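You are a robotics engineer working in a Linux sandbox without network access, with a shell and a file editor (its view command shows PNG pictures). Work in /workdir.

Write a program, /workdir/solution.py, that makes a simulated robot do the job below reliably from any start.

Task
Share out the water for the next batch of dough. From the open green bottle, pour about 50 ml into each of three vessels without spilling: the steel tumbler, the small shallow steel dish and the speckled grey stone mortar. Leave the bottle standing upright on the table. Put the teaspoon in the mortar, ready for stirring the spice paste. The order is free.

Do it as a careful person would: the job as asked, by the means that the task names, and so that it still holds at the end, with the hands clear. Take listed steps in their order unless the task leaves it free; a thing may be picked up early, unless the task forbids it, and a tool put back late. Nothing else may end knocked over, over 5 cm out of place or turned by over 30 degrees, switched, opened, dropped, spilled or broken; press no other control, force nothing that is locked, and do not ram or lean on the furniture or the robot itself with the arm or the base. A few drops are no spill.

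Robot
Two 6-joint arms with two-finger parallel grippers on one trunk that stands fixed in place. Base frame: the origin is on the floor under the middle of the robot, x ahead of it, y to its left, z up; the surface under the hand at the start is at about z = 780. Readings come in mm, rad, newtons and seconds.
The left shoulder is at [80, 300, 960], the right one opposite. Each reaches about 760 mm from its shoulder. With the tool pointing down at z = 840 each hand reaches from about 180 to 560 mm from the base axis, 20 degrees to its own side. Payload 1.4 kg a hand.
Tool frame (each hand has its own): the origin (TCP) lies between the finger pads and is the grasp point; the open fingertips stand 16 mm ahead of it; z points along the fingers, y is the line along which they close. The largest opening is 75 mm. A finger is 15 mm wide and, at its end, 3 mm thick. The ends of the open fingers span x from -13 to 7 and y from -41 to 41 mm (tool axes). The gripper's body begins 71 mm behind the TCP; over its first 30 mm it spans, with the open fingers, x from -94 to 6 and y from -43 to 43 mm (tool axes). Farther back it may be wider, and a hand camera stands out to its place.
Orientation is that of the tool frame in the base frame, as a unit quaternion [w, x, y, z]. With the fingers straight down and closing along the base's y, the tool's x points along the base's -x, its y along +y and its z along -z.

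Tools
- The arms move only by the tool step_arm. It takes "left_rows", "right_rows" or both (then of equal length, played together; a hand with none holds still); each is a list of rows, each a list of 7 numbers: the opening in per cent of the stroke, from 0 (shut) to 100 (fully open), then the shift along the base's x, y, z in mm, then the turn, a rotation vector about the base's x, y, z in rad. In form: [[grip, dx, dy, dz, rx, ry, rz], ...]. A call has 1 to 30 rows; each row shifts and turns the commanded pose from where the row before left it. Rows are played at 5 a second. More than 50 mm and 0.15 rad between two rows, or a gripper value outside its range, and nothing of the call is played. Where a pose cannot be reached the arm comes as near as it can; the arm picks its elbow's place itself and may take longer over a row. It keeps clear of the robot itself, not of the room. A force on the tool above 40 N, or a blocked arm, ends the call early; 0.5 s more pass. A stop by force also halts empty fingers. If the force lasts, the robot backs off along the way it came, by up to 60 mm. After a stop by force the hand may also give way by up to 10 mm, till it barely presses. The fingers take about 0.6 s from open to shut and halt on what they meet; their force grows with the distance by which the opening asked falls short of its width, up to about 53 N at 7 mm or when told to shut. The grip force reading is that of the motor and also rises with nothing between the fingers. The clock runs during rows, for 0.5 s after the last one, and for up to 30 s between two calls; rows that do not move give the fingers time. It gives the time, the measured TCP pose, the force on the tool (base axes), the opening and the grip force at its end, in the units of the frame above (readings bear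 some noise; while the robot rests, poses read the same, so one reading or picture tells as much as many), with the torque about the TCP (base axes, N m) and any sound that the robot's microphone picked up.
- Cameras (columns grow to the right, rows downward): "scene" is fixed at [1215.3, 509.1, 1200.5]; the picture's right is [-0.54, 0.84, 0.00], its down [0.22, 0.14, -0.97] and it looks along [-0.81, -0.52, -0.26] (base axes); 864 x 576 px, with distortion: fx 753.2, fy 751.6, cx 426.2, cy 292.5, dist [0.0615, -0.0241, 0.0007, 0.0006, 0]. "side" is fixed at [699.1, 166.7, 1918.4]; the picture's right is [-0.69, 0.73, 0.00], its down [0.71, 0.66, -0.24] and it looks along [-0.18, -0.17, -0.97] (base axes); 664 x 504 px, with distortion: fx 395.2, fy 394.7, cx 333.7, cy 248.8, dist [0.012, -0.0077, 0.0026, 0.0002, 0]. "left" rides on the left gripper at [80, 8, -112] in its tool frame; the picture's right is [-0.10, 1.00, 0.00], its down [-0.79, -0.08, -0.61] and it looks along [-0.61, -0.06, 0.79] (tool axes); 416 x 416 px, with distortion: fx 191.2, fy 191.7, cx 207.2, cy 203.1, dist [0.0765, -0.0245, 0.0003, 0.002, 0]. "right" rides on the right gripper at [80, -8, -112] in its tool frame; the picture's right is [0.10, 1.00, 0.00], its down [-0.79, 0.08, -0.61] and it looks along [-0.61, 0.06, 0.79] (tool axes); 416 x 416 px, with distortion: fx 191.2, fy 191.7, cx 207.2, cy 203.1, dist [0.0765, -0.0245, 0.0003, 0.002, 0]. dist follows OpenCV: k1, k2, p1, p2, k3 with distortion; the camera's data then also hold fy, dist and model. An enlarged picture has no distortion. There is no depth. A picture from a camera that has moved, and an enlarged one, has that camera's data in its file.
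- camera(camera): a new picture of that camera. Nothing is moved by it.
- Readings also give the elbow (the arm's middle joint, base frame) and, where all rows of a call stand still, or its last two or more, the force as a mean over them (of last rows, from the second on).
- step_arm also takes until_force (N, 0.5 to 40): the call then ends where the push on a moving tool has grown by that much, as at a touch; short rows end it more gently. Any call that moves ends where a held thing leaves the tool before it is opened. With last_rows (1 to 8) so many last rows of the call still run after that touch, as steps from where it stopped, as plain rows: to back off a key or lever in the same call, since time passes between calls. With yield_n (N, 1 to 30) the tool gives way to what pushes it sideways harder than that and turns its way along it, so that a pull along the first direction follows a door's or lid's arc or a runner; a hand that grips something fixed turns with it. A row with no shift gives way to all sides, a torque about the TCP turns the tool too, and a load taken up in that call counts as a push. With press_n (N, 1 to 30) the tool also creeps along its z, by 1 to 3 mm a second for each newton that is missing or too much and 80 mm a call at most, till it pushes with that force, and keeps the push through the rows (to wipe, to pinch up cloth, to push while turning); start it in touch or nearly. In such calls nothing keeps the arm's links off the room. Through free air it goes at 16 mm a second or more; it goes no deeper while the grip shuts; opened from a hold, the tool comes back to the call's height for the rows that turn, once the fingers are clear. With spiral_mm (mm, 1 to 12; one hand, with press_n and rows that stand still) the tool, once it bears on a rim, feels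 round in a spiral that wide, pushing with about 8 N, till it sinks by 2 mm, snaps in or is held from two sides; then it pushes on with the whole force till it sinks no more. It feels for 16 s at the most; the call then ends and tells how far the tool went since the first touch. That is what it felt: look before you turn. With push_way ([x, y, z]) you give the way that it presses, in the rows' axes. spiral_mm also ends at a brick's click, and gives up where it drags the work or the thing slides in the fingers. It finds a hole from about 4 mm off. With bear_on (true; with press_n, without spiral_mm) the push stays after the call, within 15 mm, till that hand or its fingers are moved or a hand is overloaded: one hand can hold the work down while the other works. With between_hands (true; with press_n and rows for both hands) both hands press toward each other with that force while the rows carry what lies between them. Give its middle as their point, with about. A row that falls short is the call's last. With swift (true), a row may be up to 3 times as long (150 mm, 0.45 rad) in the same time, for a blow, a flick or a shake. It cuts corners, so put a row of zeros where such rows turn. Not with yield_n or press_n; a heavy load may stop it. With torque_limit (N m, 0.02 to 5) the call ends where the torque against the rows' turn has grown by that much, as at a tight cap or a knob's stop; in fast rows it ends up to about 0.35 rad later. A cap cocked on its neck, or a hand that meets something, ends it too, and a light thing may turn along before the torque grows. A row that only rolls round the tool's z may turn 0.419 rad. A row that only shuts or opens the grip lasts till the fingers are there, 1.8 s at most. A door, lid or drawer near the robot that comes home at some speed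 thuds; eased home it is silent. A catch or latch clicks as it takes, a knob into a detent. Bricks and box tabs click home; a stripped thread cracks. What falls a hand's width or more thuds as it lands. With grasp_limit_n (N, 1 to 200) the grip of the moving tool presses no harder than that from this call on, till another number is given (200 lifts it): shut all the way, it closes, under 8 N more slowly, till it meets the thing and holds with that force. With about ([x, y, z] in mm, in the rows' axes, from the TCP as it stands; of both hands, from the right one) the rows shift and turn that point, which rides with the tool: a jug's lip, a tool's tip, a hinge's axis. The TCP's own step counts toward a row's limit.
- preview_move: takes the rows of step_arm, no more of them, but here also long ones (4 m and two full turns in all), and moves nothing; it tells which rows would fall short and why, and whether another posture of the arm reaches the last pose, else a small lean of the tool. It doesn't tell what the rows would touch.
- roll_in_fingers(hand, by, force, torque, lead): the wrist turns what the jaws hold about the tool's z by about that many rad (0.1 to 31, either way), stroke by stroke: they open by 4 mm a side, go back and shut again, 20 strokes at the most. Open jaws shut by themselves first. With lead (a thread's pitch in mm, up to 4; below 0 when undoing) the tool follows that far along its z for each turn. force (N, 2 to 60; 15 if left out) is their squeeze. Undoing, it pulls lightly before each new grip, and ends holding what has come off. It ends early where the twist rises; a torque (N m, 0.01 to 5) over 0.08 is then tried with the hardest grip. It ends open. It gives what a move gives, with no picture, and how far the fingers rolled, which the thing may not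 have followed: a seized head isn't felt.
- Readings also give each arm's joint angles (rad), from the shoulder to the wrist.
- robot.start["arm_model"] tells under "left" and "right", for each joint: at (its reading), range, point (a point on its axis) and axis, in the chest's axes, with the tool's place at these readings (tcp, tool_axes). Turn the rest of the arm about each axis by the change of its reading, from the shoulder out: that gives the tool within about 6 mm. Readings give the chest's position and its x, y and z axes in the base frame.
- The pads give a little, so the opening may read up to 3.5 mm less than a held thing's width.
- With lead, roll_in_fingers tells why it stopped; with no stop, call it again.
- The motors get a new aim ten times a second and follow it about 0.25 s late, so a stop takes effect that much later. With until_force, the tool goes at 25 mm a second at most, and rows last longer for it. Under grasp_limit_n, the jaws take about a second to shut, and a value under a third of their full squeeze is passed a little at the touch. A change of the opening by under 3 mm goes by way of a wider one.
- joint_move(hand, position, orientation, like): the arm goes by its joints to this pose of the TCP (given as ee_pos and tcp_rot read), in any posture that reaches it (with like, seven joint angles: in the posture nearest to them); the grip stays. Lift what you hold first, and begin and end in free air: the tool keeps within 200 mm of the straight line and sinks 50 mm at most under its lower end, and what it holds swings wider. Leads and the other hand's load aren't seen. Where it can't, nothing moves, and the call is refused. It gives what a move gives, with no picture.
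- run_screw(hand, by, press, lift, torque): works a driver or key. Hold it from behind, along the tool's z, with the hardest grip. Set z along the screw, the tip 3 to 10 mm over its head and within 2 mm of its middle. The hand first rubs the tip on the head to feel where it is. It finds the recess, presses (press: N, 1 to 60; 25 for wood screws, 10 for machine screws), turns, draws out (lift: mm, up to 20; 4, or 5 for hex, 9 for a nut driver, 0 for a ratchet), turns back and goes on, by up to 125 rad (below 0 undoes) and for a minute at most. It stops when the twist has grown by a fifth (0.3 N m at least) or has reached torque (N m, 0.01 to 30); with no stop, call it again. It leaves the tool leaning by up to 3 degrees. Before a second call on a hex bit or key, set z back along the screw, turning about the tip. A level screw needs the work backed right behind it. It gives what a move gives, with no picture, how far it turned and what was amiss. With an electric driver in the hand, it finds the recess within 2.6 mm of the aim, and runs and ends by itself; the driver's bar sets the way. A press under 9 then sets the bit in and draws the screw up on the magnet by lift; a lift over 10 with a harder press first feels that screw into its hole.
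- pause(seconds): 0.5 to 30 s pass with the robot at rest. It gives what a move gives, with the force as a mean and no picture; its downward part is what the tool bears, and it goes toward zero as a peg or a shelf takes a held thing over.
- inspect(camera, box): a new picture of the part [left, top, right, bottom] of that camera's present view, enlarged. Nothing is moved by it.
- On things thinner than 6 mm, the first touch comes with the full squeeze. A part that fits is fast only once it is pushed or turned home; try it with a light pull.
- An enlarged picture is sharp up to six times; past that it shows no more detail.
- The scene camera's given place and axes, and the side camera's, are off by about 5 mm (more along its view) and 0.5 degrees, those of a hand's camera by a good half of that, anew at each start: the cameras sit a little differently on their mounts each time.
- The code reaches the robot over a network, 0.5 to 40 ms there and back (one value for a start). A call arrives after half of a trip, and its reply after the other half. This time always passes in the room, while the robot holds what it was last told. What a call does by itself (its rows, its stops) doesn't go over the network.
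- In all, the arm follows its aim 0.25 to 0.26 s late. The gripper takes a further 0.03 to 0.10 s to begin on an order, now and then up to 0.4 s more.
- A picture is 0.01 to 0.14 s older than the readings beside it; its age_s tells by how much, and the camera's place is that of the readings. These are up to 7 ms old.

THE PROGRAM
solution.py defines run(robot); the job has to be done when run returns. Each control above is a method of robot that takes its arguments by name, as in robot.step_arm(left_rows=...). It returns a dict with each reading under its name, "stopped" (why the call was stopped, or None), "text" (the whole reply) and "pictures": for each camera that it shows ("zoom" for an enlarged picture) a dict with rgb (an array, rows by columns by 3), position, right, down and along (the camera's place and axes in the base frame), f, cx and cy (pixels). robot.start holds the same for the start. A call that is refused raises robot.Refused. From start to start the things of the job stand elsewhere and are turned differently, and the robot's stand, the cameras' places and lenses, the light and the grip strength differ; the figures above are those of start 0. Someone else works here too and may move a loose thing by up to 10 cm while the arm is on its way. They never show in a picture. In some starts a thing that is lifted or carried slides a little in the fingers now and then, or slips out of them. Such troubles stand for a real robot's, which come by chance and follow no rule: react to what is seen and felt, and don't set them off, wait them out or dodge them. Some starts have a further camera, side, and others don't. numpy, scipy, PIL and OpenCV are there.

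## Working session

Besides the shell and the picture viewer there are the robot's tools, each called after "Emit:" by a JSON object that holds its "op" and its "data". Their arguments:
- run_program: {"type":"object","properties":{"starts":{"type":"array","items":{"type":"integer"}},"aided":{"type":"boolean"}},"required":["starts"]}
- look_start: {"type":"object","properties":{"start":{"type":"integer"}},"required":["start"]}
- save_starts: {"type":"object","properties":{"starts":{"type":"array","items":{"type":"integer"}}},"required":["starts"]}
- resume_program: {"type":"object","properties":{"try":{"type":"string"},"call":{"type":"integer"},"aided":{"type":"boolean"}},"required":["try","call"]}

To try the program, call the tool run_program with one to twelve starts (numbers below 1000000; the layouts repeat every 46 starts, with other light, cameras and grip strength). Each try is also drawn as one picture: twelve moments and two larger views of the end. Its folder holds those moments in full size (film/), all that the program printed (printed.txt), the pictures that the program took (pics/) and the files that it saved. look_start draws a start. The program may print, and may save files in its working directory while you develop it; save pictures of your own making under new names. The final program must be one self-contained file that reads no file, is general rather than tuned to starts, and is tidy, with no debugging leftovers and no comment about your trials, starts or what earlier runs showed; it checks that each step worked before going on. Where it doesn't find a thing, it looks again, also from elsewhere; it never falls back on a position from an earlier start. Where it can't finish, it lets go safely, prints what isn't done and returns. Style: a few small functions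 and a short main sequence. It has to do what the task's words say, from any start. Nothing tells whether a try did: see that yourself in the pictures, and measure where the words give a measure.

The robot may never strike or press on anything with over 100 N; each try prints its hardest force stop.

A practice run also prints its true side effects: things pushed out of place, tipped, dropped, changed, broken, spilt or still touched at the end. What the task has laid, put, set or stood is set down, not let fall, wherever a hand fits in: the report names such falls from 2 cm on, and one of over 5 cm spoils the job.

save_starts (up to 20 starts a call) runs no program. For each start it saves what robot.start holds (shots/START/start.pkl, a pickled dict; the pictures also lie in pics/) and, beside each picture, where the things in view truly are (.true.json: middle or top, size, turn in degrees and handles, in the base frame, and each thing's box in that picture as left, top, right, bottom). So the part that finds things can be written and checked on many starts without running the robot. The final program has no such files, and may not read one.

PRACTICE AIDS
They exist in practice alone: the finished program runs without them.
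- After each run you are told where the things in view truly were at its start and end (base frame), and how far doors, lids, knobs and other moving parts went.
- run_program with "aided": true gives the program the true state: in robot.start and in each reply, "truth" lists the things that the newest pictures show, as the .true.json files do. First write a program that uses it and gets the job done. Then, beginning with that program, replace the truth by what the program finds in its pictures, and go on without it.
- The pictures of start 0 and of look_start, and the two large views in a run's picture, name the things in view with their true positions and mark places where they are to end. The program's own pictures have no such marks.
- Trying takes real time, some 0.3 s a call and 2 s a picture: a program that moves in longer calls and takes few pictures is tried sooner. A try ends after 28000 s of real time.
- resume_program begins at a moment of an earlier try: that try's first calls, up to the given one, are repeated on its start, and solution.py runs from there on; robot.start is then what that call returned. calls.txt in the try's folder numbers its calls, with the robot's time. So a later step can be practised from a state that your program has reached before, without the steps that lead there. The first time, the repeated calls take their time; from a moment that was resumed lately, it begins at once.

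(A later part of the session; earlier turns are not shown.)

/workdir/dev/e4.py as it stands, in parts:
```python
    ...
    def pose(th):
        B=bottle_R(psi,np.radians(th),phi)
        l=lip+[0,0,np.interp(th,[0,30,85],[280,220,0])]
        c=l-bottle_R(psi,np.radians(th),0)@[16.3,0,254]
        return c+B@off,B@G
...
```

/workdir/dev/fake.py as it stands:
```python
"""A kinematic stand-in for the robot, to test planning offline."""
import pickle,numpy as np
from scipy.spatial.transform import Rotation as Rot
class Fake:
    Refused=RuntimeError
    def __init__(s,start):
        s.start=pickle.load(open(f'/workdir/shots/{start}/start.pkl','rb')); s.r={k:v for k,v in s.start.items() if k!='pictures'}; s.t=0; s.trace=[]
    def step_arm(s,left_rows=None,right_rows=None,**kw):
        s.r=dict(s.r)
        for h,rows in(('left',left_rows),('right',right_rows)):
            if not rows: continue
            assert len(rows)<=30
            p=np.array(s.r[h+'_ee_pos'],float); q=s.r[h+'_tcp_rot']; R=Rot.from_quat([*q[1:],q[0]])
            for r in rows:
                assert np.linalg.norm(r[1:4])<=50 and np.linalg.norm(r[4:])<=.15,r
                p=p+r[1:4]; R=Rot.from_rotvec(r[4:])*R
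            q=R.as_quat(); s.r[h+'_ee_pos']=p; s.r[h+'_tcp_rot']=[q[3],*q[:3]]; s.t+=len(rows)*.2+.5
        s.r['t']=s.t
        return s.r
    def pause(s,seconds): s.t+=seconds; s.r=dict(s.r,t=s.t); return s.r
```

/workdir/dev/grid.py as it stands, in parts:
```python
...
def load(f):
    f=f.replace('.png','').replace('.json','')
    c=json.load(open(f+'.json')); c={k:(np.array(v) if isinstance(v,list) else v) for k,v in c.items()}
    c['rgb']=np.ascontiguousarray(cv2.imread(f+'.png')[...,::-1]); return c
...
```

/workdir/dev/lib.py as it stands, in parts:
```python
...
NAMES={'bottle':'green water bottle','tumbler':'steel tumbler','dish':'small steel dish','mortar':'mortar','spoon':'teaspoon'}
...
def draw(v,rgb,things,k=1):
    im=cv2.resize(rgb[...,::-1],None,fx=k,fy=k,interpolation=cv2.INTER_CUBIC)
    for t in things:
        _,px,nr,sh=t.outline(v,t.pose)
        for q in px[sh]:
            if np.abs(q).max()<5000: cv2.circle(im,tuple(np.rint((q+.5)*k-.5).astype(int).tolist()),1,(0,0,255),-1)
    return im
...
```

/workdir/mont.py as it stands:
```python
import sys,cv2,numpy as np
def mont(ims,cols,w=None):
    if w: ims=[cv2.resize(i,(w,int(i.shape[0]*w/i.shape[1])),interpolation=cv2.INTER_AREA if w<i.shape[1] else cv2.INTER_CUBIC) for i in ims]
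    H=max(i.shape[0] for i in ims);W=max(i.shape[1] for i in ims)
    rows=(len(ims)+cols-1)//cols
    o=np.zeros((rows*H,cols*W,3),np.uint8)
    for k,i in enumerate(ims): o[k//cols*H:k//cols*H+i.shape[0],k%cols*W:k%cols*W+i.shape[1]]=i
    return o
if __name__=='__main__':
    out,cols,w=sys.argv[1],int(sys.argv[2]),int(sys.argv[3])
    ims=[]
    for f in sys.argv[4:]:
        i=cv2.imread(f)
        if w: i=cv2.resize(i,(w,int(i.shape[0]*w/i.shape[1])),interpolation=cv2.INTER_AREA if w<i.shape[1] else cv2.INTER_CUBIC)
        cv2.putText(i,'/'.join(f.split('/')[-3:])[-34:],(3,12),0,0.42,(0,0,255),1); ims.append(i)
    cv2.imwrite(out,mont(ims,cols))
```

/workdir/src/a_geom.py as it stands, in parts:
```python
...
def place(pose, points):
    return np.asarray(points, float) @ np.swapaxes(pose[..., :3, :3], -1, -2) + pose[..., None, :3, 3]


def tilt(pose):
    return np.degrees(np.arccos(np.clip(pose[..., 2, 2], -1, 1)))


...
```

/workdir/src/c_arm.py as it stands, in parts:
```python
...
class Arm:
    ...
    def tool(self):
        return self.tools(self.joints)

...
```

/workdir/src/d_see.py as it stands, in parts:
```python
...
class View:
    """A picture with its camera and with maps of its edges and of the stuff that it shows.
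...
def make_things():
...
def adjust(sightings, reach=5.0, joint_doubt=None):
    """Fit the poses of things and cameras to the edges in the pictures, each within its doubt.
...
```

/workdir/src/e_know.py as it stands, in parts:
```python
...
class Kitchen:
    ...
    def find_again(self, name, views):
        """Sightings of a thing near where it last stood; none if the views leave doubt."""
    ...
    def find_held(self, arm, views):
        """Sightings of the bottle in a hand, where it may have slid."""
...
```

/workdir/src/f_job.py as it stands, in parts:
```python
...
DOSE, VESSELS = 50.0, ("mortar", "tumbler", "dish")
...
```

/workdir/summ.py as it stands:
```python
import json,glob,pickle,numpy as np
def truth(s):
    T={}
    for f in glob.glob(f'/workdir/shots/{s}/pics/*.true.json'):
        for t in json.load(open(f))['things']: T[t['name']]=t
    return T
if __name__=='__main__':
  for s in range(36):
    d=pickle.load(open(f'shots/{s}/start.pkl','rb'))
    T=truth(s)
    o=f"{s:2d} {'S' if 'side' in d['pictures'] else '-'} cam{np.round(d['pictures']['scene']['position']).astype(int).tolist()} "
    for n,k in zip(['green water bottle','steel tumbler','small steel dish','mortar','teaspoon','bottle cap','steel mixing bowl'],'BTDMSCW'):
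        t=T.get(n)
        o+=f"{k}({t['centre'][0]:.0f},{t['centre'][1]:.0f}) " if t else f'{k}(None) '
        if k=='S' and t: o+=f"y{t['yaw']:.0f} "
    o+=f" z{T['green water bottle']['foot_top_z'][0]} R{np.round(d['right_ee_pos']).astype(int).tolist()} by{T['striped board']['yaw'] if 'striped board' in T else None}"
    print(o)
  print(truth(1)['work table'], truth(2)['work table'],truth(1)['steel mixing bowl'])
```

```bash
cd /workdir && ls runs; for s in 3; do echo == $s; cut -c1-260 runs/010_start$s/log.txt | grep -v settle | sed 's/err(tool)//; s/bias.*//'; cat runs/010_start$s/printed.txt; done
```

```text
003_start0
004_start22
005_start4
006_start35
007_start35
008_start1
008_start17
008_start18
008_start2
008_start29
008_start6
009_start0
009_start1
009_start10
009_start11
009_start2
009_start3
009_start4
009_start5
009_start6
009_start7
009_start8
009_start9
010_start0
010_start1
010_start3
010_start35
== 3
40 survey bottle [ 436.8 -166.8  906.8] tilt 0.0 votes 3.27 true [438.0, -166.0, 907.0] yaw -17.0 tilt 0 z [780.0, 1034.0]
40 survey mortar [ 401.3 -458.8  823.8] tilt 0.0 votes 1.58 true [402.0, -458.0, 825.0] yaw 102.0 tilt 0 z [780.0, 870.0]
40 survey dish [385.9  72.8 795. ] tilt 0.0 votes 3.57 true [389.0, 73.0, 795.0] yaw -71.0 tilt 0 z [780.0, 811.0]
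40 survey spoon [ 314.6 -316.2  787. ] tilt 0.0 yaw 148 votes 0.97 true [317.0, -316.0, 787.0] yaw 148.0 tilt 0 z [780.0, 794.0]
40 survey tumbler [ 609.3 -123.1  827. ] tilt 0.0 votes 1.82 true [610.0, -122.0, 828.0] yaw 150.0 tilt 0 z [780.0, 875.0]
40 right offset [-0.1 -0.2 -0.3  0.3 -0.8  1.2] mount [  83.5   -5.5 -112.9]
40 left offset [ 0.3  0.2  0.4  2.3 -0.1 -1.7] mount [  78.1    7.3 -110.5]
57 examine 4.5 bottle [ 440.2 -164.   906.8] tilt 0.0 votes 1.67 true [438.0, -166.0, 907.0] yaw -17.0 tilt 0 z [780.0, 1034.0] off [ 0.1 -0.  -0.5  0.2 -0.6  0.7]
59 examine 1.2 bottle [ 439.5 -163.   906.8] tilt 0.0 votes 1.68 true [438.0, -166.0, 907.0] yaw -17.0 tilt 0 z [780.0, 1034.0] off [ 0.1  0.1 -0.2 -0.6 -0.6  0.7]
61 examine 26.7 bottle [ 464.2 -173.1  906.8] tilt 0.0 votes 1.04 true [438.0, -166.0, 907.0] yaw -17.0 tilt 0 z [780.0, 1034.0] off [ 0.1  0.1  0.1 -1.4 -0.6  0.8]
64   jaws r 100 75.0 [ 406.7 -159.   896.6]  [ 0.3 -1.1 -1.6] [0.2 0.1 0. ] 
69   jaws l 100 75.0 [ 290.7  461.5 1191.6]  [ 0.5 -0.3 -0.3] [0.  0.4 0.2] 
72 examine 26.2 bottle [ 440.  -163.1  906.8] tilt 0.0 votes 1.55 true [438.0, -166.0, 907.0] yaw -17.0 tilt 0 z [780.0, 1034.0] off [ 0.2  0.4 -0.2 -1.1 -0.5  0.5]
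75   jaws r 100 75.0 [ 391.4 -160.8  976.8]  [ 2.4 -1.2 -2.3] [ 0.4  0.1 -0.3] 
79   jaws l 100 75.0 [ 290.7  461.6 1191.5]  [ 0.6 -0.2 -0.2] [0.1 0.4 0.2] 
83 examine 0.7 bottle [ 440.6 -163.5  906.8] tilt 0.0 votes 1.60 true [438.0, -166.0, 907.0] yaw -17.0 tilt 0 z [780.0, 1034.0] off [ 0.2  0.5 -0.3 -1.  -0.4  0.3]
85 examine 1.9 bottle [ 438.7 -163.1  906.8] tilt 0.0 votes 1.67 true [438.0, -166.0, 907.0] yaw -17.0 tilt 0 z [780.0, 1034.0] off [ 0.3  0.7 -0.  -1.8 -0.4  0.3]
87 examine 0.5 bottle [ 438.4 -162.7  906.8] tilt 0.0 votes 1.17 true [438.0, -166.0, 907.0] yaw -17.0 tilt 0 z [780.0, 1034.0] off [ 0.3  0.8  0.  -2.3 -0.3  0.1]
94   jaws r 0 72.6 [ 442.4 -163.1  892.7]  [-0.8  0.3  0.9] [-0.2 -0.1 -0. ] 
105 gauge 175.0 bottle [ 527.8  -92.1 1115.3] tilt 1.1 votes 1.17 true [533.0, -95.0, 1116.0] yaw 8.0 tilt 0 z [988.0, 1243.0] grip [-3.1 -1.2 12.7] call 73
115 aim bottle [ 334.2 -578.3  960.6] tilt 79.0 votes 1.17 true [338.0, -580.0, 964.0] yaw -26.0 tilt 79 z [893.0, 1034.0] | mortar [ 401.7 -458.8  823.8] tilt 0.0 votes 0.47 true [402.0, -458.0, 825.0] yaw 102.0 tilt 0 z [780.0, 870.0] spin -60 head 60 h 135.
126 tip want 93.12 reached 93.05
132 gauge 147.6 bottle [ 536.4 -101.2 1122.1] tilt 4.1 votes 1.17 true [541.0, -103.0, 1122.0] yaw 12.0 tilt 3 z [993.0, 1252.0] grip [-3.2  0.4 13.9] call 92
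142 aim bottle [ 328.4 -571.4  965.2] tilt 80.7 votes 1.17 true [316.0, -566.0, 964.0] yaw -35.0 tilt 80 z [893.0, 1034.0] | mortar [ 402.8 -458.9  823.8] tilt 0.0 votes 0.61 true [402.0, -458.0, 825.0] yaw 102.0 tilt 0 z [780.0, 870.0] spin -60 head 50 h 135.
155 tip want 93.92 reached 93.78
162 gauge 128.7 bottle [ 517.6  -94.5 1110. ] tilt 2.2 votes 1.17 true [522.0, -96.0, 1111.0] yaw 13.0 tilt 2 z [982.0, 1239.0] grip [-5.7  0.1 15.9] call 113
175 aim bottle [586.3   2.4 948.9] tilt 83.9 votes 1.17 true [591.0, 2.0, 952.0] yaw 0.0 tilt 82 z [883.0, 1021.0] | tumbler [ 611.5 -126.3  827. ] tilt 0.0 votes 0.71 true [610.0, -122.0, 828.0] yaw 150.0 tilt 0 z [780.0, 875.0] spin 45 head -80 h 128.0 grip 
188 tip want 95.28 reached 95.67
194 gauge 86.5 bottle [ 531.3  -81.2 1105.8] tilt 0.9 votes 1.17 true [536.0, -82.0, 1107.0] yaw 13.0 tilt 1 z [979.0, 1235.0] grip [-7.2  0.1 16.4] call 134
205 aim bottle [ 655.  -257.6  949.1] tilt 79.9 votes 1.17 true [658.0, -258.0, 951.0] yaw 35.0 tilt 78 z [875.0, 1028.0] | tumbler [ 606.2 -120.2  827. ] tilt 0.0 votes 1.08 true [610.0, -122.0, 828.0] yaw 150.0 tilt 0 z [780.0, 875.0] spin -45 head 110 h 128
219 tip want 96.08 reached 95.89
225 gauge 82.2 bottle [ 537.9 -103.1 1113.3] tilt 0.5 votes 1.17 true [543.0, -104.0, 1114.0] yaw 13.0 tilt 1 z [986.0, 1241.0] grip [-12.2   1.6  17.4] call 157
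237 aim bottle [295.8 169.2 900.6] tilt 80.7 votes 1.17 true [305.0, 171.0, 902.0] yaw 23.0 tilt 82 z [835.0, 968.0] | dish [382.5  75.2 795. ] tilt 0.0 votes 1.45 true [389.0, 73.0, 795.0] yaw -71.0 tilt 0 z [780.0, 811.0] spin 30 head -50 h 78.0 grip [-10.6 
252 tip want 100.82 reached 101.14
259 gauge 34.4 bottle [ 532.4  -78.4 1113.8] tilt 2.6 votes 1.17 true [538.0, -79.0, 1114.0] yaw 15.0 tilt 3 z [986.0, 1243.0] grip [-11.4   1.5  16.3] call 177
273   jaws r 100 74.8 [529.2  -3.  902.2]  [-0.2 -0.2 -0.2] [ 0. -0. -0.] 
276 examine 16.3 bottle [527.9  -4.  906.8] tilt 0.0 votes 1.13 true [522.0, -11.0, 907.0] yaw 30.0 tilt 0 z [780.0, 1034.0] off [ 0.1  1.2 -0.2 -1.8 -0.6  0.5]
286 examine 5.2 spoon [ 320.4 -315.9  787. ] tilt 0.0 yaw 149 votes 0.79 true [317.0, -316.0, 787.0] yaw 148.0 tilt 0 z [780.0, 794.0] off [ 0.1  1.1 -0.3 -1.6 -0.7  0.5]
288 examine 0.5 spoon [ 320.5 -315.2  787. ] tilt 0.0 yaw 150 votes 0.79 true [317.0, -316.0, 787.0] yaw 148.0 tilt 0 z [780.0, 794.0] off [ 0.1  1.1 -0.4 -1.4 -0.7  0.5]
292   jaws r 40.0 30.1 [ 338.6 -321.3  871.9]  [-2.5 -1.4  0.5] [ 0.1 -0.   0.3] 
298   jaws r 0 0.0 [ 337.7 -318.6  791. ]  [ 3.5  0.6 -8.8] [ 0.1  0.2 -0.1] 
303   jaws r 100 74.7 [ 335.6 -318.5  874.7]  [-2.4  0.7  7.7] [-0.1  1.1 -0.2] 
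308   jaws l 100 75.0 [ 296.5  465.3 1204.5]  [-1.6 -0.2 -0.2] [ 0.3 -0.5 -0.2] 
338 survey bottle [521.8 -11.1 906.8] tilt 0.0 votes 3.94 true [522.0, -11.0, 907.0] yaw 30.0 tilt 0 z [780.0, 1034.0]
338 survey mortar [ 403.4 -458.5  823.8] tilt 0.0 votes 2.24 true [402.0, -458.0, 825.0] yaw 102.0 tilt 0 z [780.0, 870.0]
338 survey dish [387.5  72.9 795. ] tilt 0.0 votes 3.78 true [389.0, 73.0, 795.0] yaw -71.0 tilt 0 z [780.0, 811.0]
338 survey spoon [ 370.7 -274.6  787. ] tilt 0.0 yaw 148 votes 1.75 true [368.0, -273.0, 787.0] yaw 150.0 tilt 18 z [776.0, 799.0]
338 survey tumbler [ 610.  -121.8  827. ] tilt 0.0 votes 2.29 true [610.0, -122.0, 828.0] yaw 150.0 tilt 0 z [780.0, 875.0]
338 right offset [ 0.1  0.4 -0.8  0.2 -0.8  1.2] mount [  83.9   -5.5 -113.3]
338 left offset [ 0.3  0.6  0.6  1.9 -0.  -1.6] mount [  78.1    7.3 -110.5]
351 examine 8.2 spoon [ 365.7 -267.6  787. ] tilt 0.0 yaw 149 votes 1.48 true [368.0, -273.0, 787.0] yaw 150.0 tilt 18 z [776.0, 799.0] off [ 0.1  0.4 -0.8  0.2 -0.9  1.2]
354 examine 0.5 spoon [ 366.1 -267.1  787. ] tilt 0.0 yaw 150 votes 1.49 true [368.0, -273.0, 787.0] yaw 150.0 tilt 18 z [776.0, 799.0] off [ 0.   0.4 -0.8  0.3 -0.9  1.2]
357   jaws r 40.0 29.4 [ 408.2 -293.3  873.9]  [-0.3 -0.7  0.7] [ 0.2  0.1 -0. ] 
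363   jaws r 0 7.6 [ 409.7 -293.5  797.8]  [ 0.9 -0.9 -9.5] [ 0.4 -0.3  0. ] 
373 examine 6.1 mortar [ 398.5 -454.9  823.8] tilt 0.0 votes 0.64 true [402.0, -458.0, 825.0] yaw 102.0 tilt 0 z [780.0, 870.0] off [ 0.2  0.7  0.5  2.2 -0.4 -1.3]
382   jaws r 40.0 29.8 [ 377.5 -511.   905.1]  [-0.1 -0.4  0.7] [ 0.2 -0.  -0. ] 
386   jaws r 100 74.8 [ 399.6 -497.4 1036.8]  [ 0.2 15.4  2.9] [-2.9 -0.1  2.5] 
mortar: the bottle has been moved
mortar: the bottle has been moved
spoon: the fingers missed the spoon
sim 394.4 real 1277
```

```bash
cd /workdir && for s in 35; do echo == $s; cut -c1-260 runs/010_start$s/log.txt | grep -v settle | sed 's/err(tool)//; s/bias.*//'; cat runs/010_start$s/printed.txt; done
```

```text
== 35
40 survey bottle [ 530.  -169.9  906.8] tilt 0.0 votes 2.91 true [529.0, -167.0, 907.0] yaw 78.0 tilt 0 z [780.0, 1034.0]
40 survey tumbler [575.9 -56.1 827. ] tilt 0.0 votes 1.49 true [575.0, -54.0, 828.0] yaw 10.0 tilt 0 z [780.0, 875.0]
40 survey spoon [ 321.5 -196.5  787. ] tilt 0.0 yaw 94 votes 2.65 true [322.0, -197.0, 787.0] yaw 95.0 tilt 0 z [780.0, 794.0]
40 survey mortar [ 487.7 -525.8  823.8] tilt 0.0 votes 1.18 true [487.0, -520.0, 825.0] yaw -38.0 tilt 0 z [780.0, 870.0]
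40 survey dish [359.6  42.5 795. ] tilt 0.0 votes 2.93 true [360.0, 43.0, 795.0] yaw 65.0 tilt 0 z [780.0, 811.0]
40 right offset [ 0.1  0.6  0.5  1.4  2.9 -1.1] mount [  75.6   -6.3 -108.2]
40 left offset [ 0.  -0.4 -0.4  0.2  0.1 -3.7] mount [  81.6    9.5 -107.7]
56 examine 14.3 bottle [ 517.4 -176.8  906.8] tilt 0.0 votes 1.23 true [529.0, -167.0, 907.0] yaw 78.0 tilt 0 z [780.0, 1034.0] off [-0.1  0.9  0.2  1.8  2.7 -0.8]
59 examine 2.6 bottle [ 515.1 -177.9  906.8] tilt 0.0 votes 1.43 true [529.0, -167.0, 907.0] yaw 78.0 tilt 0 z [780.0, 1034.0] off [-0.2  1.2  0.1  1.7  2.5 -0.5]
61 examine 0.4 bottle [ 515.3 -177.6  906.8] tilt 0.0 votes 0.79 true [529.0, -167.0, 907.0] yaw 78.0 tilt 0 z [780.0, 1034.0] off [-0.2  1.2  0.2  1.4  2.5 -0.5]
70   jaws r 0 71.1 [ 518.5 -175.8  890.8]  [ 1.1 -0.1  0.8] [0.  0.4 0.3] 
80 gauge 175.0 bottle [ 548.4  -82.3 1122.5] tilt 0.8 votes 0.79 true [545.0, -81.0, 1119.0] yaw 65.0 tilt 1 z [991.0, 1247.0] grip [ 7.1 -7.4 -8.8] call 54
90 aim bottle [ 422.7 -642.7  974.7] tilt 78.3 votes 0.79 true [427.0, -635.0, 981.0] yaw -10.0 tilt 81 z [915.0, 1047.0] | mortar [ 489.5 -524.2  823.8] tilt 0.0 votes 0.42 true [487.0, -520.0, 825.0] yaw -38.0 tilt 0 z [780.0, 870.0] spin -75 head 60 h 135.5
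102 tip want 93.12 reached 93.31
108 gauge 141.0 bottle [ 539.4  -89.5 1115.9] tilt 6.6 votes 0.79 true [535.0, -89.0, 1112.0] yaw 66.0 tilt 7 z [981.0, 1243.0] grip [  3.7  -6.1 -13.4] call 74
119 aim bottle [ 412.4 -660.6  974.2] tilt 78.9 votes 0.79 true [427.0, -634.0, 980.0] yaw -9.0 tilt 82 z [914.0, 1045.0] | mortar [ 485.3 -532.4  823.8] tilt 0.0 votes 0.35 true [487.0, -520.0, 825.0] yaw -38.0 tilt 0 z [780.0, 870.0] spin -75 head 60 h 135.5
130 tip want 93.92 reached 93.92
137 gauge 125.2 bottle [ 539.5  -91.7 1134.7] tilt 2.4 votes 0.79 true [534.0, -85.0, 1133.0] yaw 66.0 tilt 5 z [1002.0, 1264.0] grip [ -0.5  -3.1 -14. ] call 93
147 aim bottle [532.4  86.7 965.1] tilt 78.1 votes 0.79 true [525.0, 83.0, 962.0] yaw 30.0 tilt 78 z [887.0, 1038.0] | tumbler [576.2 -56.1 827. ] tilt 0.0 votes 0.44 true [575.0, -54.0, 828.0] yaw 10.0 tilt 0 z [780.0, 875.0] spin 75 head -70 h 128.0 grip [-1
159 tip want 95.52 reached 95.54
165 gauge 89.1 bottle [ 535.7  -90.1 1131.5] tilt 2.0 votes 0.79 true [531.0, -90.0, 1127.0] yaw 67.0 tilt 2 z [999.0, 1255.0] grip [ -3.3  -9.6 -15.5] call 113
177 aim bottle [526.6  85.  959.2] tilt 83.2 votes 0.79 true [522.0, 84.0, 957.0] yaw 25.0 tilt 83 z [891.0, 1024.0] | tumbler [575.6 -56.2 827. ] tilt 0.0 votes 0.49 true [575.0, -54.0, 828.0] yaw 10.0 tilt 0 z [780.0, 875.0] spin 75 head -70 h 128.0 grip [-1
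190 tip want 96.32 reached 96.63
196 gauge 70.6 bottle [ 533.5  -92.3 1124.8] tilt 0.9 votes 0.79 true [533.0, -89.0, 1125.0] yaw 67.0 tilt 1 z [997.0, 1253.0] grip [ -7.9  -6.9 -10.5] call 134
206 aim bottle [444.7 -68.5 908.7] tilt 82.6 votes 0.79 true [454.0, -54.0, 920.0] yaw 54.0 tilt 84 z [859.0, 982.0] | dish [365.   44.6 795. ] tilt 0.0 votes 1.50 true [360.0, 43.0, 795.0] yaw 65.0 tilt 0 z [780.0, 811.0] spin -75 head 130 h 78.0 grip [-13.6 
222 tip want 104.01 reached 103.97
230 gauge 23.1 bottle [ 554.6  -89.2 1122.1] tilt 1.7 votes 0.79 true [551.0, -88.0, 1118.0] yaw 67.0 tilt 2 z [990.0, 1247.0] grip [ -4.8  -8.4 -15.5] call 154
247   jaws r 100 74.6 [347.2 187.1 905.8]  [ 0.5 -2.  -0.7] [ 0.2 -0.2  0.1] 
249 examine 9.6 bottle [351.1 197.5 906.8] tilt 0.0 votes 1.49 true [356.0, 203.0, 907.0] yaw 111.0 tilt 0 z [780.0, 1034.0] off [-0.1  1.6 -0.   1.8  2.7 -0.8]
262 examine 8.9 spoon [ 312.7 -199.4  787. ] tilt 0.0 yaw 94 votes 1.37 true [322.0, -197.0, 787.0] yaw 95.0 tilt 0 z [780.0, 794.0] off [-0.1  1.5 -0.   1.9  2.7 -0.8]
264 examine 0.7 spoon [ 313.4 -199.5  787. ] tilt 0.0 yaw 94 votes 1.34 true [322.0, -197.0, 787.0] yaw 95.0 tilt 0 z [780.0, 794.0] off [-0.1  1.5 -0.   1.9  2.7 -0.8]
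268   jaws r 40.0 30.2 [ 315.7 -249.9  875. ]  [-0.7 -0.2 -0.9] [0.2 0.1 0. ] 
273   jaws r 0 0.4 [ 317.9 -241.8  805.9]  [ 12.1   2.  -14.6] [-0.6  3.5  0.5] 
278   jaws r 100 75.1 [ 316.  -248.4  880.7]  [-0.3 -0.4  3.7] [0.7 0.6 0.4] 
282   jaws l 100 75.0 [ 298.4  466.7 1201.1]  [ 0.2 -0.2  3.6] [0.2 0.1 0.2] 
314 survey bottle [359.  203.1 906.8] tilt 0.0 votes 4.86 true [356.0, 203.0, 907.0] yaw 111.0 tilt 0 z [780.0, 1034.0]
314 survey tumbler [578.3 -55.5 827. ] tilt 0.0 votes 2.34 true [575.0, -54.0, 828.0] yaw 10.0 tilt 0 z [780.0, 875.0]
314 survey spoon [ 323.8 -250.8  787. ] tilt 0.0 yaw 92 votes 0.84 true [323.0, -250.0, 787.0] yaw 90.0 tilt 13 z [777.0, 798.0]
314 survey mortar [ 490.3 -524.8  823.8] tilt 0.0 votes 1.65 true [487.0, -520.0, 825.0] yaw -38.0 tilt 0 z [780.0, 870.0]
314 survey dish [362.3  42.  795. ] tilt 0.0 votes 4.02 true [360.0, 43.0, 795.0] yaw 65.0 tilt 0 z [780.0, 811.0]
314 right offset [-0.   1.8  0.1  1.1  2.9 -1.4] mount [  75.2   -6.3 -107.8]
314 left offset [ 0.1 -0.3 -0.2 -0.2  0.1 -3.9] mount [  82.     9.9 -109.3]
332 examine 9.8 spoon [ 314.3 -255.   787. ] tilt 0.0 yaw 91 votes 0.92 true [323.0, -250.0, 787.0] yaw 90.0 tilt 13 z [777.0, 798.0] off [-0.   1.8  0.   1.3  2.9 -1.4]
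335 examine 0.7 spoon [ 314.3 -255.6  787. ] tilt 0.0 yaw 91 votes 0.99 true [323.0, -250.0, 787.0] yaw 90.0 tilt 13 z [777.0, 798.0] off [-0.   1.8 -0.1  1.4  2.9 -1.4]
338   jaws r 40.0 30.0 [ 314.8 -305.2  874.8]  [-0.6 -0.5 -0.3] [-0.4  0.2  0.2] 
346   jaws r 0 7.5 [ 316.2 -305.4  792.7]  [ 2.1  1.3 -9.2] [-0.1  0.2 -0.1] 
357 examine 9.2 mortar [ 492.2 -533.8  823.8] tilt 0.0 votes 0.50 true [487.0, -520.0, 825.0] yaw -38.0 tilt 0 z [780.0, 870.0] off [ 0.1 -0.2 -0.3  0.1 -0.1 -3.7]
364   jaws r 100 75.1 [ 503.  -591.   948.1]  [-0.1  0.1 -0. ] [-0.1  0.1  0. ] 
368   jaws l 100 75.0 [ 422.9    2.8 1115.6]  [-0.1 -2.9 -3.7] [-0.3  0.4 -0.6] 
404 survey bottle [359.9 201.9 906.8] tilt 0.0 votes 4.96 true [356.0, 203.0, 907.0] yaw 111.0 tilt 0 z [780.0, 1034.0]
404 survey tumbler [578.5 -56.7 827. ] tilt 0.0 votes 2.33 true [575.0, -54.0, 828.0] yaw 10.0 tilt 0 z [780.0, 875.0]
404 survey spoon [702.8  10.3 787. ] tilt 0.0 yaw 60 votes 0.25 true [518.0, -525.0, 854.0] yaw -173.0 tilt 48 z [797.0, 912.0]
404 survey mortar [ 491.1 -525.2  823.8] tilt 0.0 votes 1.56 true [487.0, -520.0, 825.0] yaw -38.0 tilt 0 z [780.0, 870.0]
404 survey dish [362.9  41.1 795. ] tilt 0.0 votes 4.09 true [360.0, 43.0, 795.0] yaw 65.0 tilt 0 z [780.0, 811.0]
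404 right offset [-0.   1.9  0.   1.1  3.1 -1.3] mount [  75.2   -6.3 -107.8]
404 left offset [ 0.1 -0.1 -0.3 -0.2  0.3 -3.9] mount [  82.     9.9 -109.3]
414   jaws r 100 75.1 [ 296.8 -464.9 1196.7]  [5.9 1.3 2.3] [ 0.   0.9 -0.4] 
416   jaws l 100 75.0 [ 292.6  468.8 1203.3]  [ 0.7  5.7 -1.5] [-0.3  0.5 -0.3] 
spoon: the fingers missed the spoon
spoon: the right arm was stopped (stopped in row 5 (right hand): the held thing left the tool; the commanded pose is now the measured one)
spoon: no hand can get at the spoon
spoon: no hand can get at the spoon
Not done: spoon
sim 416.1 real 1249
```

```bash
cd /workdir && ls runs/010_start35 runs/010_start35/film; ls runs/010_start35/pics | wc -l; sed -n 165,225p runs/010_start35/calls.txt | cut -c1-200; cut -c1-260 runs/010_start35/log.txt | sed -n '/^262/,/^278/p;/^332/,/^364/p'
```

```text
runs/010_start35:
calls.txt
film
film.png
log.txt
map.png
pics
printed.txt
rec.pkl
solution.py

runs/010_start35/film:
00_0s.png
01_26s.png
02_49s.png
03_72s.png
04_99s.png
05_121s.png
06_153s.png
07_183s.png
08_231s.png
09_291s.png
10_352s.png
11_416s.png
166
165 249.7 s inspect
166 260.1 s step_arm
167 260.8 s step_arm
168 261.6 s step_arm
169 261.6 s inspect
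170 261.9 s inspect
171 263.4 s step_arm
172 264.2 s step_arm
173 264.2 s inspect
174 264.5 s inspect
175 267.6 s step_arm
176 268.9 s step_arm
177 269.7 s step_arm
178 271.1 s step_arm
179 273.0 s step_arm
180 274.8 s step_arm
181 275.8 s pause
182 277.6 s step_arm
183 279.5 s step_arm
184 280.6 s pause
185 281.7 s step_arm
186 284.9 s step_arm
187 284.9 s inspect
188 286.9 s step_arm
189 287.0 s inspect
190 291.4 s step_arm
191 291.4 s inspect
192 294.6 s step_arm
193 294.6 s inspect
194 298.4 s step_arm
195 300.0 s step_arm
196 300.1 s inspect
197 301.9 s step_arm
198 301.9 s inspect
199 306.5 s step_arm
200 306.5 s inspect
201 309.9 s step_arm
202 310.0 s inspect
203 313.8 s step_arm
204 313.8 s inspect
205 331.2 s step_arm
206 332.0 s step_arm
207 332.0 s inspect
208 332.3 s inspect
209 333.8 s step_arm
210 334.6 s step_arm
211 334.6 s inspect
212 334.8 s inspect
213 338.0 s step_arm
214 339.4 s step_arm
215 340.1 s step_arm
216 340.9 s step_arm
217 341.6 s step_arm
218 342.4 s step_arm
219 343.8 s step_arm
220 344.5 s step_arm
221 346.4 s step_arm
222 348.2 s step_arm
223 352.4 s step_arm
224 357.0 s step_arm
225 357.0 s inspect
262   settle r [ 326.  -246.1  875.6] err(tool) [ 0.1  1.1 -1.3] [-0.  -0.1  0.2] bias [ 0.   0.3  0.4 -0.3 -0.3  0.4]
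262 examine 8.9 spoon [ 312.7 -199.4  787. ] tilt 0.0 yaw 94 votes 1.37 true [322.0, -197.0, 787.0] yaw 95.0 tilt 0 z [780.0, 794.0] off [-0.1  1.5 -0.   1.9  2.7 -0.8]
264   settle r [ 315.4 -249.9  874.1] err(tool) [-1.  -0.5  0. ] [ 0.4 -0.   0. ] bias [-0.  -0.4  0.5 -0.5 -0.4  0.1]
264 examine 0.7 spoon [ 313.4 -199.5  787. ] tilt 0.0 yaw 94 votes 1.34 true [322.0, -197.0, 787.0] yaw 95.0 tilt 0 z [780.0, 794.0] off [-0.1  1.5 -0.   1.9  2.7 -0.8]
268   jaws r 40.0 30.2 [ 315.7 -249.9  875. ] err(tool) [-0.7 -0.2 -0.9] [0.2 0.1 0. ] bias [-0.  -0.4  0.5 -0.5 -0.4  0.1] call 175
270   settle r [ 315.9 -250.   808.9] err(tool) [-0.8 -0.6 -0.8] [-0.3 -0.1  0.1] bias [ 0.2  0.4  0.6 -0.7 -0.4  0.4]
273   jaws r 0 0.4 [ 317.9 -241.8  805.9] err(tool) [ 12.1   2.  -14.6] [-0.6  3.5  0.5] bias [ 0.2  0.4  0.6 -0.7 -0.4  0.4] call 179
278   jaws r 100 75.1 [ 316.  -248.4  880.7] err(tool) [-0.3 -0.4  3.7] [0.7 0.6 0.4] bias [ 0.2  0.4  0.6 -0.7 -0.4  0.4] call 182
332   settle r [ 325.2 -303.9  876. ] err(tool) [-3.  -0.5 -2.5] [-0.2 -0.4 -0.1] bias [ 0.2  0.4  0.6 -0.7 -0.4  0.4]
332 examine 9.8 spoon [ 314.3 -255.   787. ] tilt 0.0 yaw 91 votes 0.92 true [323.0, -250.0, 787.0] yaw 90.0 tilt 13 z [777.0, 798.0] off [-0.   1.8  0.   1.3  2.9 -1.4]
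335   settle r [ 315.4 -305.7  874. ] err(tool) [-1.1 -0.   0. ] [-0.1  0.   0.1] bias [ 0.1 -0.5  0.9 -1.2 -0.5  0.5]
335 examine 0.7 spoon [ 314.3 -255.6  787. ] tilt 0.0 yaw 91 votes 0.99 true [323.0, -250.0, 787.0] yaw 90.0 tilt 13 z [777.0, 798.0] off [-0.   1.8 -0.1  1.4  2.9 -1.4]
338   jaws r 40.0 30.0 [ 314.8 -305.2  874.8] err(tool) [-0.6 -0.5 -0.3] [-0.4  0.2  0.2] bias [ 0.1 -0.5  0.9 -1.2 -0.5  0.5] call 213
342   settle r [ 315.7 -305.7  808.5] err(tool) [-0.4  0.7 -0.3] [ 0.1  0.2 -0.1] bias [ 0.5  0.3  0.  -0.6  0.2  0.3]
346   jaws r 0 7.5 [ 316.2 -305.4  792.7] err(tool) [ 2.1  1.3 -9.2] [-0.1  0.2 -0.1] bias [ 0.5  0.3  0.  -0.6  0.2  0.3] call 221
357 examine 9.2 mortar [ 492.2 -533.8  823.8] tilt 0.0 votes 0.50 true [487.0, -520.0, 825.0] yaw -38.0 tilt 0 z [780.0, 870.0] off [ 0.1 -0.2 -0.3  0.1 -0.1 -3.7]
360   settle r [ 504.3 -590.8 1000.7] err(tool) [ 0.9  2.1 -0.9] [ 0.1  0.1 -0.1] bias [ 0.  -0.1  1.  -0.3  0.1  0. ]
364   jaws r 100 75.1 [ 503.  -591.   948.1] err(tool) [-0.1  0.1 -0. ] [-0.1  0.1  0. ] bias [ 0.  -0.1  1.  -0.3  0.1  0. ] call 231
```

View /workdir/runs/010_start35/film.png

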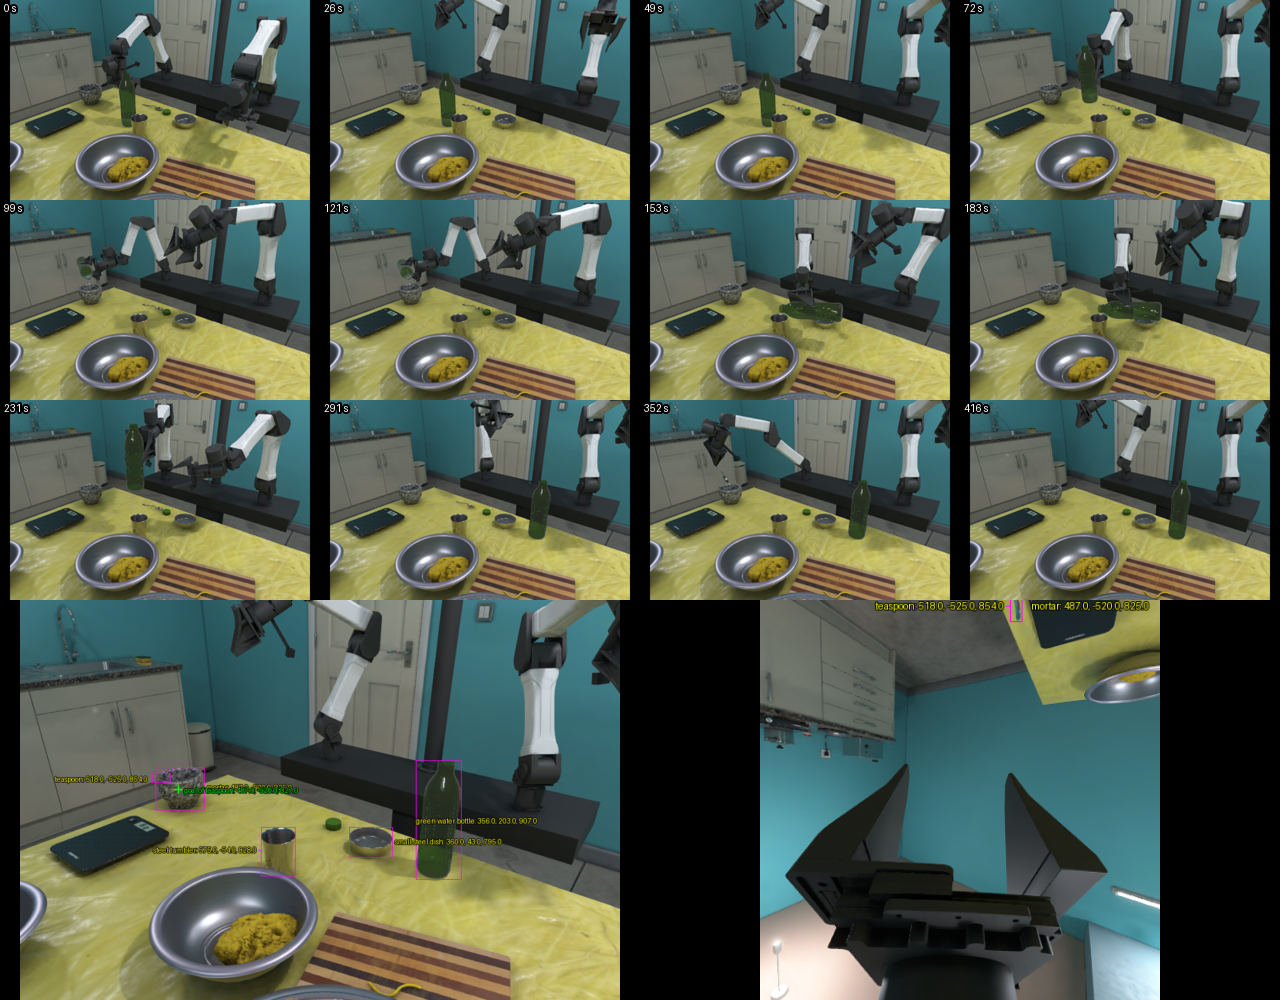

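```bash
cd /workdir && cat dev/lib.py; ls runs/010_start35/pics | head -20; python3 - <<'E'
import pickle
R=pickle.load(open('runs/010_start35/rec.pkl','rb'))
for r in R[:60]: print(r['n'],round(r['t']),r['by'],r['name'],round(r['pic']['f']),round(r['pixel'],1))
print(R[20]['pic'].keys()); print(R[20]['truth']['green water bottle'])
E
```

```text
import os; os.environ['OPENBLAS_NUM_THREADS']='1'; os.environ.setdefault('MALLOC_TRIM_THRESHOLD_','1000000000')
import sys,glob,pickle,time; sys.path.insert(0,'/workdir/dev'); sys.path.insert(0,'/workdir')
import ctypes; ctypes.CDLL('libc.so.6').mallopt(-1,2**30); ctypes.CDLL('libc.so.6').mallopt(-3,2**25)
from mont import mont
from summ import truth
for f in sorted(glob.glob('/workdir/src/[a-z]_*.py')): exec(compile(open(f).read(),f,'exec'))
np.set_printoptions(precision=2,suppress=True,linewidth=200)
NAMES={'bottle':'green water bottle','tumbler':'steel tumbler','dish':'small steel dish','mortar':'mortar','spoon':'teaspoon'}
def true_poses(s):
    T=truth(s); return {k:shift(*T[n]['centre'][:2],TABLE)@(turn('z',T[n]['yaw'])@shift(47) if k=='spoon' else np.eye(4)) for k,n in NAMES.items()}
def draw(v,rgb,things,k=1):
    im=cv2.resize(rgb[...,::-1],None,fx=k,fy=k,interpolation=cv2.INTER_CUBIC)
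    for t in things:
        _,px,nr,sh=t.outline(v,t.pose)
        for q in px[sh]:
            if np.abs(q).max()<5000: cv2.circle(im,tuple(np.rint((q+.5)*k-.5).astype(int).tolist()),1,(0,0,255),-1)
    return im
from fake import Fake
def survey_views(s,keep=lambda k,d:d['name']!='side',run='009'):
    o=pickle.load(open(glob.glob(f'/workdir/runs/{run}_start{s}/survey.pkl')[0],'rb')); f=Fake(s); arms={n:Arm(f,n) for n in('left','right')}; views=[]
    for k,d in enumerate(o):
        if not keep(k,d): continue
        a=arms.get(d['name'])
        if a:
            T=d['tool'][a.name]; q=Rotation.from_matrix(T[:3,:3]).as_quat(); a.reading={a.name+'_ee_pos':T[:3,3],a.name+'_tcp_rot':[q[3],*q[:3]]}
        v=View(d['pic'],cloth_tint(d['pic']['rgb']),1 if a else 1.3,a); v.rgb=d['pic']['rgb']
        for n,b in d['balls'].items():
            if n!=d['name']: v.hide(b)
        views.append(v)
    return views,arms
000_left.json
000_left.png
000_right.json
000_right.png
000_scene.json
000_scene.png
000_side.json
000_side.png
006_zoom.json
006_zoom.png
009_zoom.json
009_zoom.png
011_zoom.json
011_zoom.png
014_zoom.json
014_zoom.png
018_zoom.json
018_zoom.png
020_zoom.json
020_zoom.png
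0 10 ['g', 'survey', 'look_round'] right 201 1
1 12 ['g', 'survey', 'look_round'] right 201 1
2 17 ['g', 'survey', 'look_round'] right 201 1
3 20 ['g', 'survey', 'look_round'] right 201 1
4 26 ['g', 'survey', 'look_round'] left 201 1
5 28 ['g', 'survey', 'look_round'] left 201 1
6 33 ['g', 'survey', 'look_round'] left 201 1
7 36 ['g', 'survey', 'look_round'] left 201 1
8 40 ['g', 'survey', 'look_round'] scene 643 1.3
9 56 ['lift_bottle', 'g', 'examine'] right 201 1.7
10 56 ['lift_bottle', 'g', 'examine'] scene 1346 1.7
11 59 ['lift_bottle', 'g', 'examine'] right 215 1.4
12 59 ['lift_bottle', 'g', 'examine'] scene 1366 1.7
13 61 ['lift_bottle', 'g', 'examine'] right 201 1.6
14 61 ['lift_bottle', 'g', 'examine'] scene 1371 1.7
15 80 ['pour', 'g', 'gauge'] left 327 1.6
16 80 ['pour', 'g', 'gauge'] scene 1518 2.2
17 80 ['g', 'gauge', 'read_water'] left 807 1.7
18 80 ['g', 'gauge', 'read_water'] scene 4264 2.3
19 90 ['pour', 'g', 'aim_bottle'] left 604 1.1
20 90 ['pour', 'g', 'aim_bottle'] scene 1859 1.8
21 108 ['pour', 'g', 'gauge'] left 309 1.7
22 108 ['pour', 'g', 'gauge'] scene 1518 2.2
23 108 ['g', 'gauge', 'read_water'] left 813 1.7
24 108 ['g', 'gauge', 'read_water'] scene 4264 2.3
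25 119 ['pour', 'g', 'aim_bottle'] left 604 1.1
26 119 ['pour', 'g', 'aim_bottle'] scene 1850 1.8
27 137 ['pour', 'g', 'gauge'] left 271 1.7
28 137 ['pour', 'g', 'gauge'] scene 1525 2.2
29 137 ['g', 'gauge', 'read_water'] left 738 1.7
30 137 ['g', 'gauge', 'read_water'] scene 4268 2.3
31 147 ['pour', 'g', 'aim_bottle'] left 284 1.1
32 147 ['pour', 'g', 'aim_bottle'] scene 1230 1.8
33 165 ['pour', 'g', 'gauge'] left 284 1.7
34 165 ['pour', 'g', 'gauge'] scene 1513 2.2
35 165 ['g', 'gauge', 'read_water'] left 766 1.7
36 165 ['g', 'gauge', 'read_water'] scene 4268 2.3
37 177 ['pour', 'g', 'aim_bottle'] left 244 1.1
38 177 ['pour', 'g', 'aim_bottle'] scene 1230 1.8
39 196 ['pour', 'g', 'gauge'] left 308 1.6
40 196 ['pour', 'g', 'gauge'] scene 1518 2.2
41 196 ['g', 'gauge', 'read_water'] left 780 1.7
42 196 ['g', 'gauge', 'read_water'] scene 4313 2.3
43 206 ['pour', 'g', 'aim_bottle'] left 298 1.1
44 206 ['pour', 'g', 'aim_bottle'] scene 1435 1.8
45 230 ['pour', 'g', 'gauge'] left 278 1.8
46 230 ['pour', 'g', 'gauge'] scene 1518 2.2
47 230 ['g', 'gauge', 'read_water'] left 746 1.7
48 230 ['g', 'gauge', 'read_water'] scene 4264 2.3
49 249 ['stand_bottle', 'g', 'examine'] right 202 1.5
50 249 ['stand_bottle', 'g', 'examine'] scene 1234 1.7
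51 262 ['lift_spoon', 'g', 'examine'] right 201 1.5
52 262 ['lift_spoon', 'g', 'examine'] scene 1596 1.7
53 264 ['lift_spoon', 'g', 'examine'] right 201 1.5
54 264 ['lift_spoon', 'g', 'examine'] scene 1596 1.7
55 285 ['g', 'survey', 'look_round'] right 201 1
56 287 ['g', 'survey', 'look_round'] right 201 1
57 291 ['g', 'survey', 'look_round'] right 201 1
58 295 ['g', 'survey', 'look_round'] right 201 1
59 300 ['g', 'survey', 'look_round'] left 201 1
dict_keys(['position', 'right', 'down', 'along', 'f', 'cx', 'cy', 'age_s'])
{'name': 'green water bottle', 'centre': [427.0, -635.0, 981.0], 'size': [73.0, 71.0, 254.0], 'yaw': -10.0, 'tilt': 81, 'foot_top_z': [915.0, 1047.0]}
```

```bash
cd /workdir && cat >> dev/lib.py <<'E'
class RecArm:
    def __init__(s,name): s.name=name; s.joints=s.offset=np.zeros(6); s.tool=s.mount=np.eye(4)
def load_rec(folder):
    R=pickle.load(open(f'/workdir/runs/{folder}/rec.pkl','rb')); files=sorted(glob.glob(f'/workdir/runs/{folder}/pics/*_zoom.png'),key=lambda f:int(os.path.basename(f).split('_')[0]))
    for r in R: r['file']=files[r['n']] if r['n']<len(files) else None
    return R
def rec_view(r,pixel=None):
    rgb=cv2.imread(r['file'])[...,::-1].copy()
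    v=View({**r['pic'],'rgb':rgb},r['tint'],pixel or r['pixel'],None if r['name']=='scene' else RecArm(r['name'])); v.rgb=rgb; v.pose=r['pose'].copy()
    v.clear=np.unpackbits(r['clear'])[:v.clear.size].reshape(v.clear.shape).astype(np.float32)
    if r['name']=='scene': v.doubt=(2,2,3,.15,.15,.15)
    return v
class FakeHold:
    def __init__(s,r):
        s.name,(s.tool,s.bottle,_)=[(n,t) for n,t in r['tools'].items() if t[1] is not None][0]
E
cat > dev/t_aim.py <<'E'
from lib import *
folder=sys.argv[1]; R=load_rec(folder); ims=[]
for k,r in enumerate(R):
    if r['by'][-1]=='aim_bottle' and r['name']!='scene':
        views=[rec_view(q) for q in R[k:k+2]]; K=Kitchen.__new__(Kitchen); K.things=make_things()
        for n,p in r['things'].items(): K.things[n].pose=p
        arm=FakeHold(r); lip=place(arm.tool@arm.bottle,[(0,0,254)])[0]
        name=min(VESSELS,key=lambda n:norm((K.things[n].pose[:3,3]-lip)[:2]))
        prior=tilt(arm.tool@arm.bottle)
        seen,held=K.find_again(name,views),K.find_held(arm,views); adjust(seen+held,4)
        b=K.things['bottle']; T=r['truth'][NAMES['bottle']]
        print(k,name,len(seen),len(held),'prior %.1f fit %.1f true'%(prior,tilt(b.pose)),T['tilt'],place(b.pose,[(0,0,127)])[0]-T['centre'],K.things[name].pose[:2,3]-r['truth'][NAMES[name]]['centre'][:2])
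        for j,v in enumerate(views):
            f=f'/workdir/v/aim{k+j}.png'; cv2.imwrite(f,draw(v,(v.rgb*(0.6+0.4*v.clear[...,None])).astype(np.uint8),[b,K.things[name]])); ims.append(f)
os.system('python3 /workdir/mont.py /workdir/v/aim.png 4 450 '+' '.join(ims))
E
cd dev; python3 t_aim.py 010_start35
```

```text
19 mortar 2 1 prior 83.1 fit 79.3 true 81 [-20.81 -27.95 -18.96] [ 3.01 -3.38]
25 mortar 2 1 prior 82.9 fit 77.9 true 82 [-16.43 -31.47 -10.2 ] [ -1.3  -14.15]
31 tumbler 1 2 prior 83.2 fit 78.1 true 78 [7.44 3.35 3.17] [ 1.28 -2.14]
37 tumbler 1 2 prior 83.2 fit 83.1 true 83 [4.56 0.86 1.24] [ 0.43 -2.2 ]
43 dish 2 2 prior 82.8 fit 83.7 true 84 [-13.6  -18.72 -14.63] [4.69 1.31]
```

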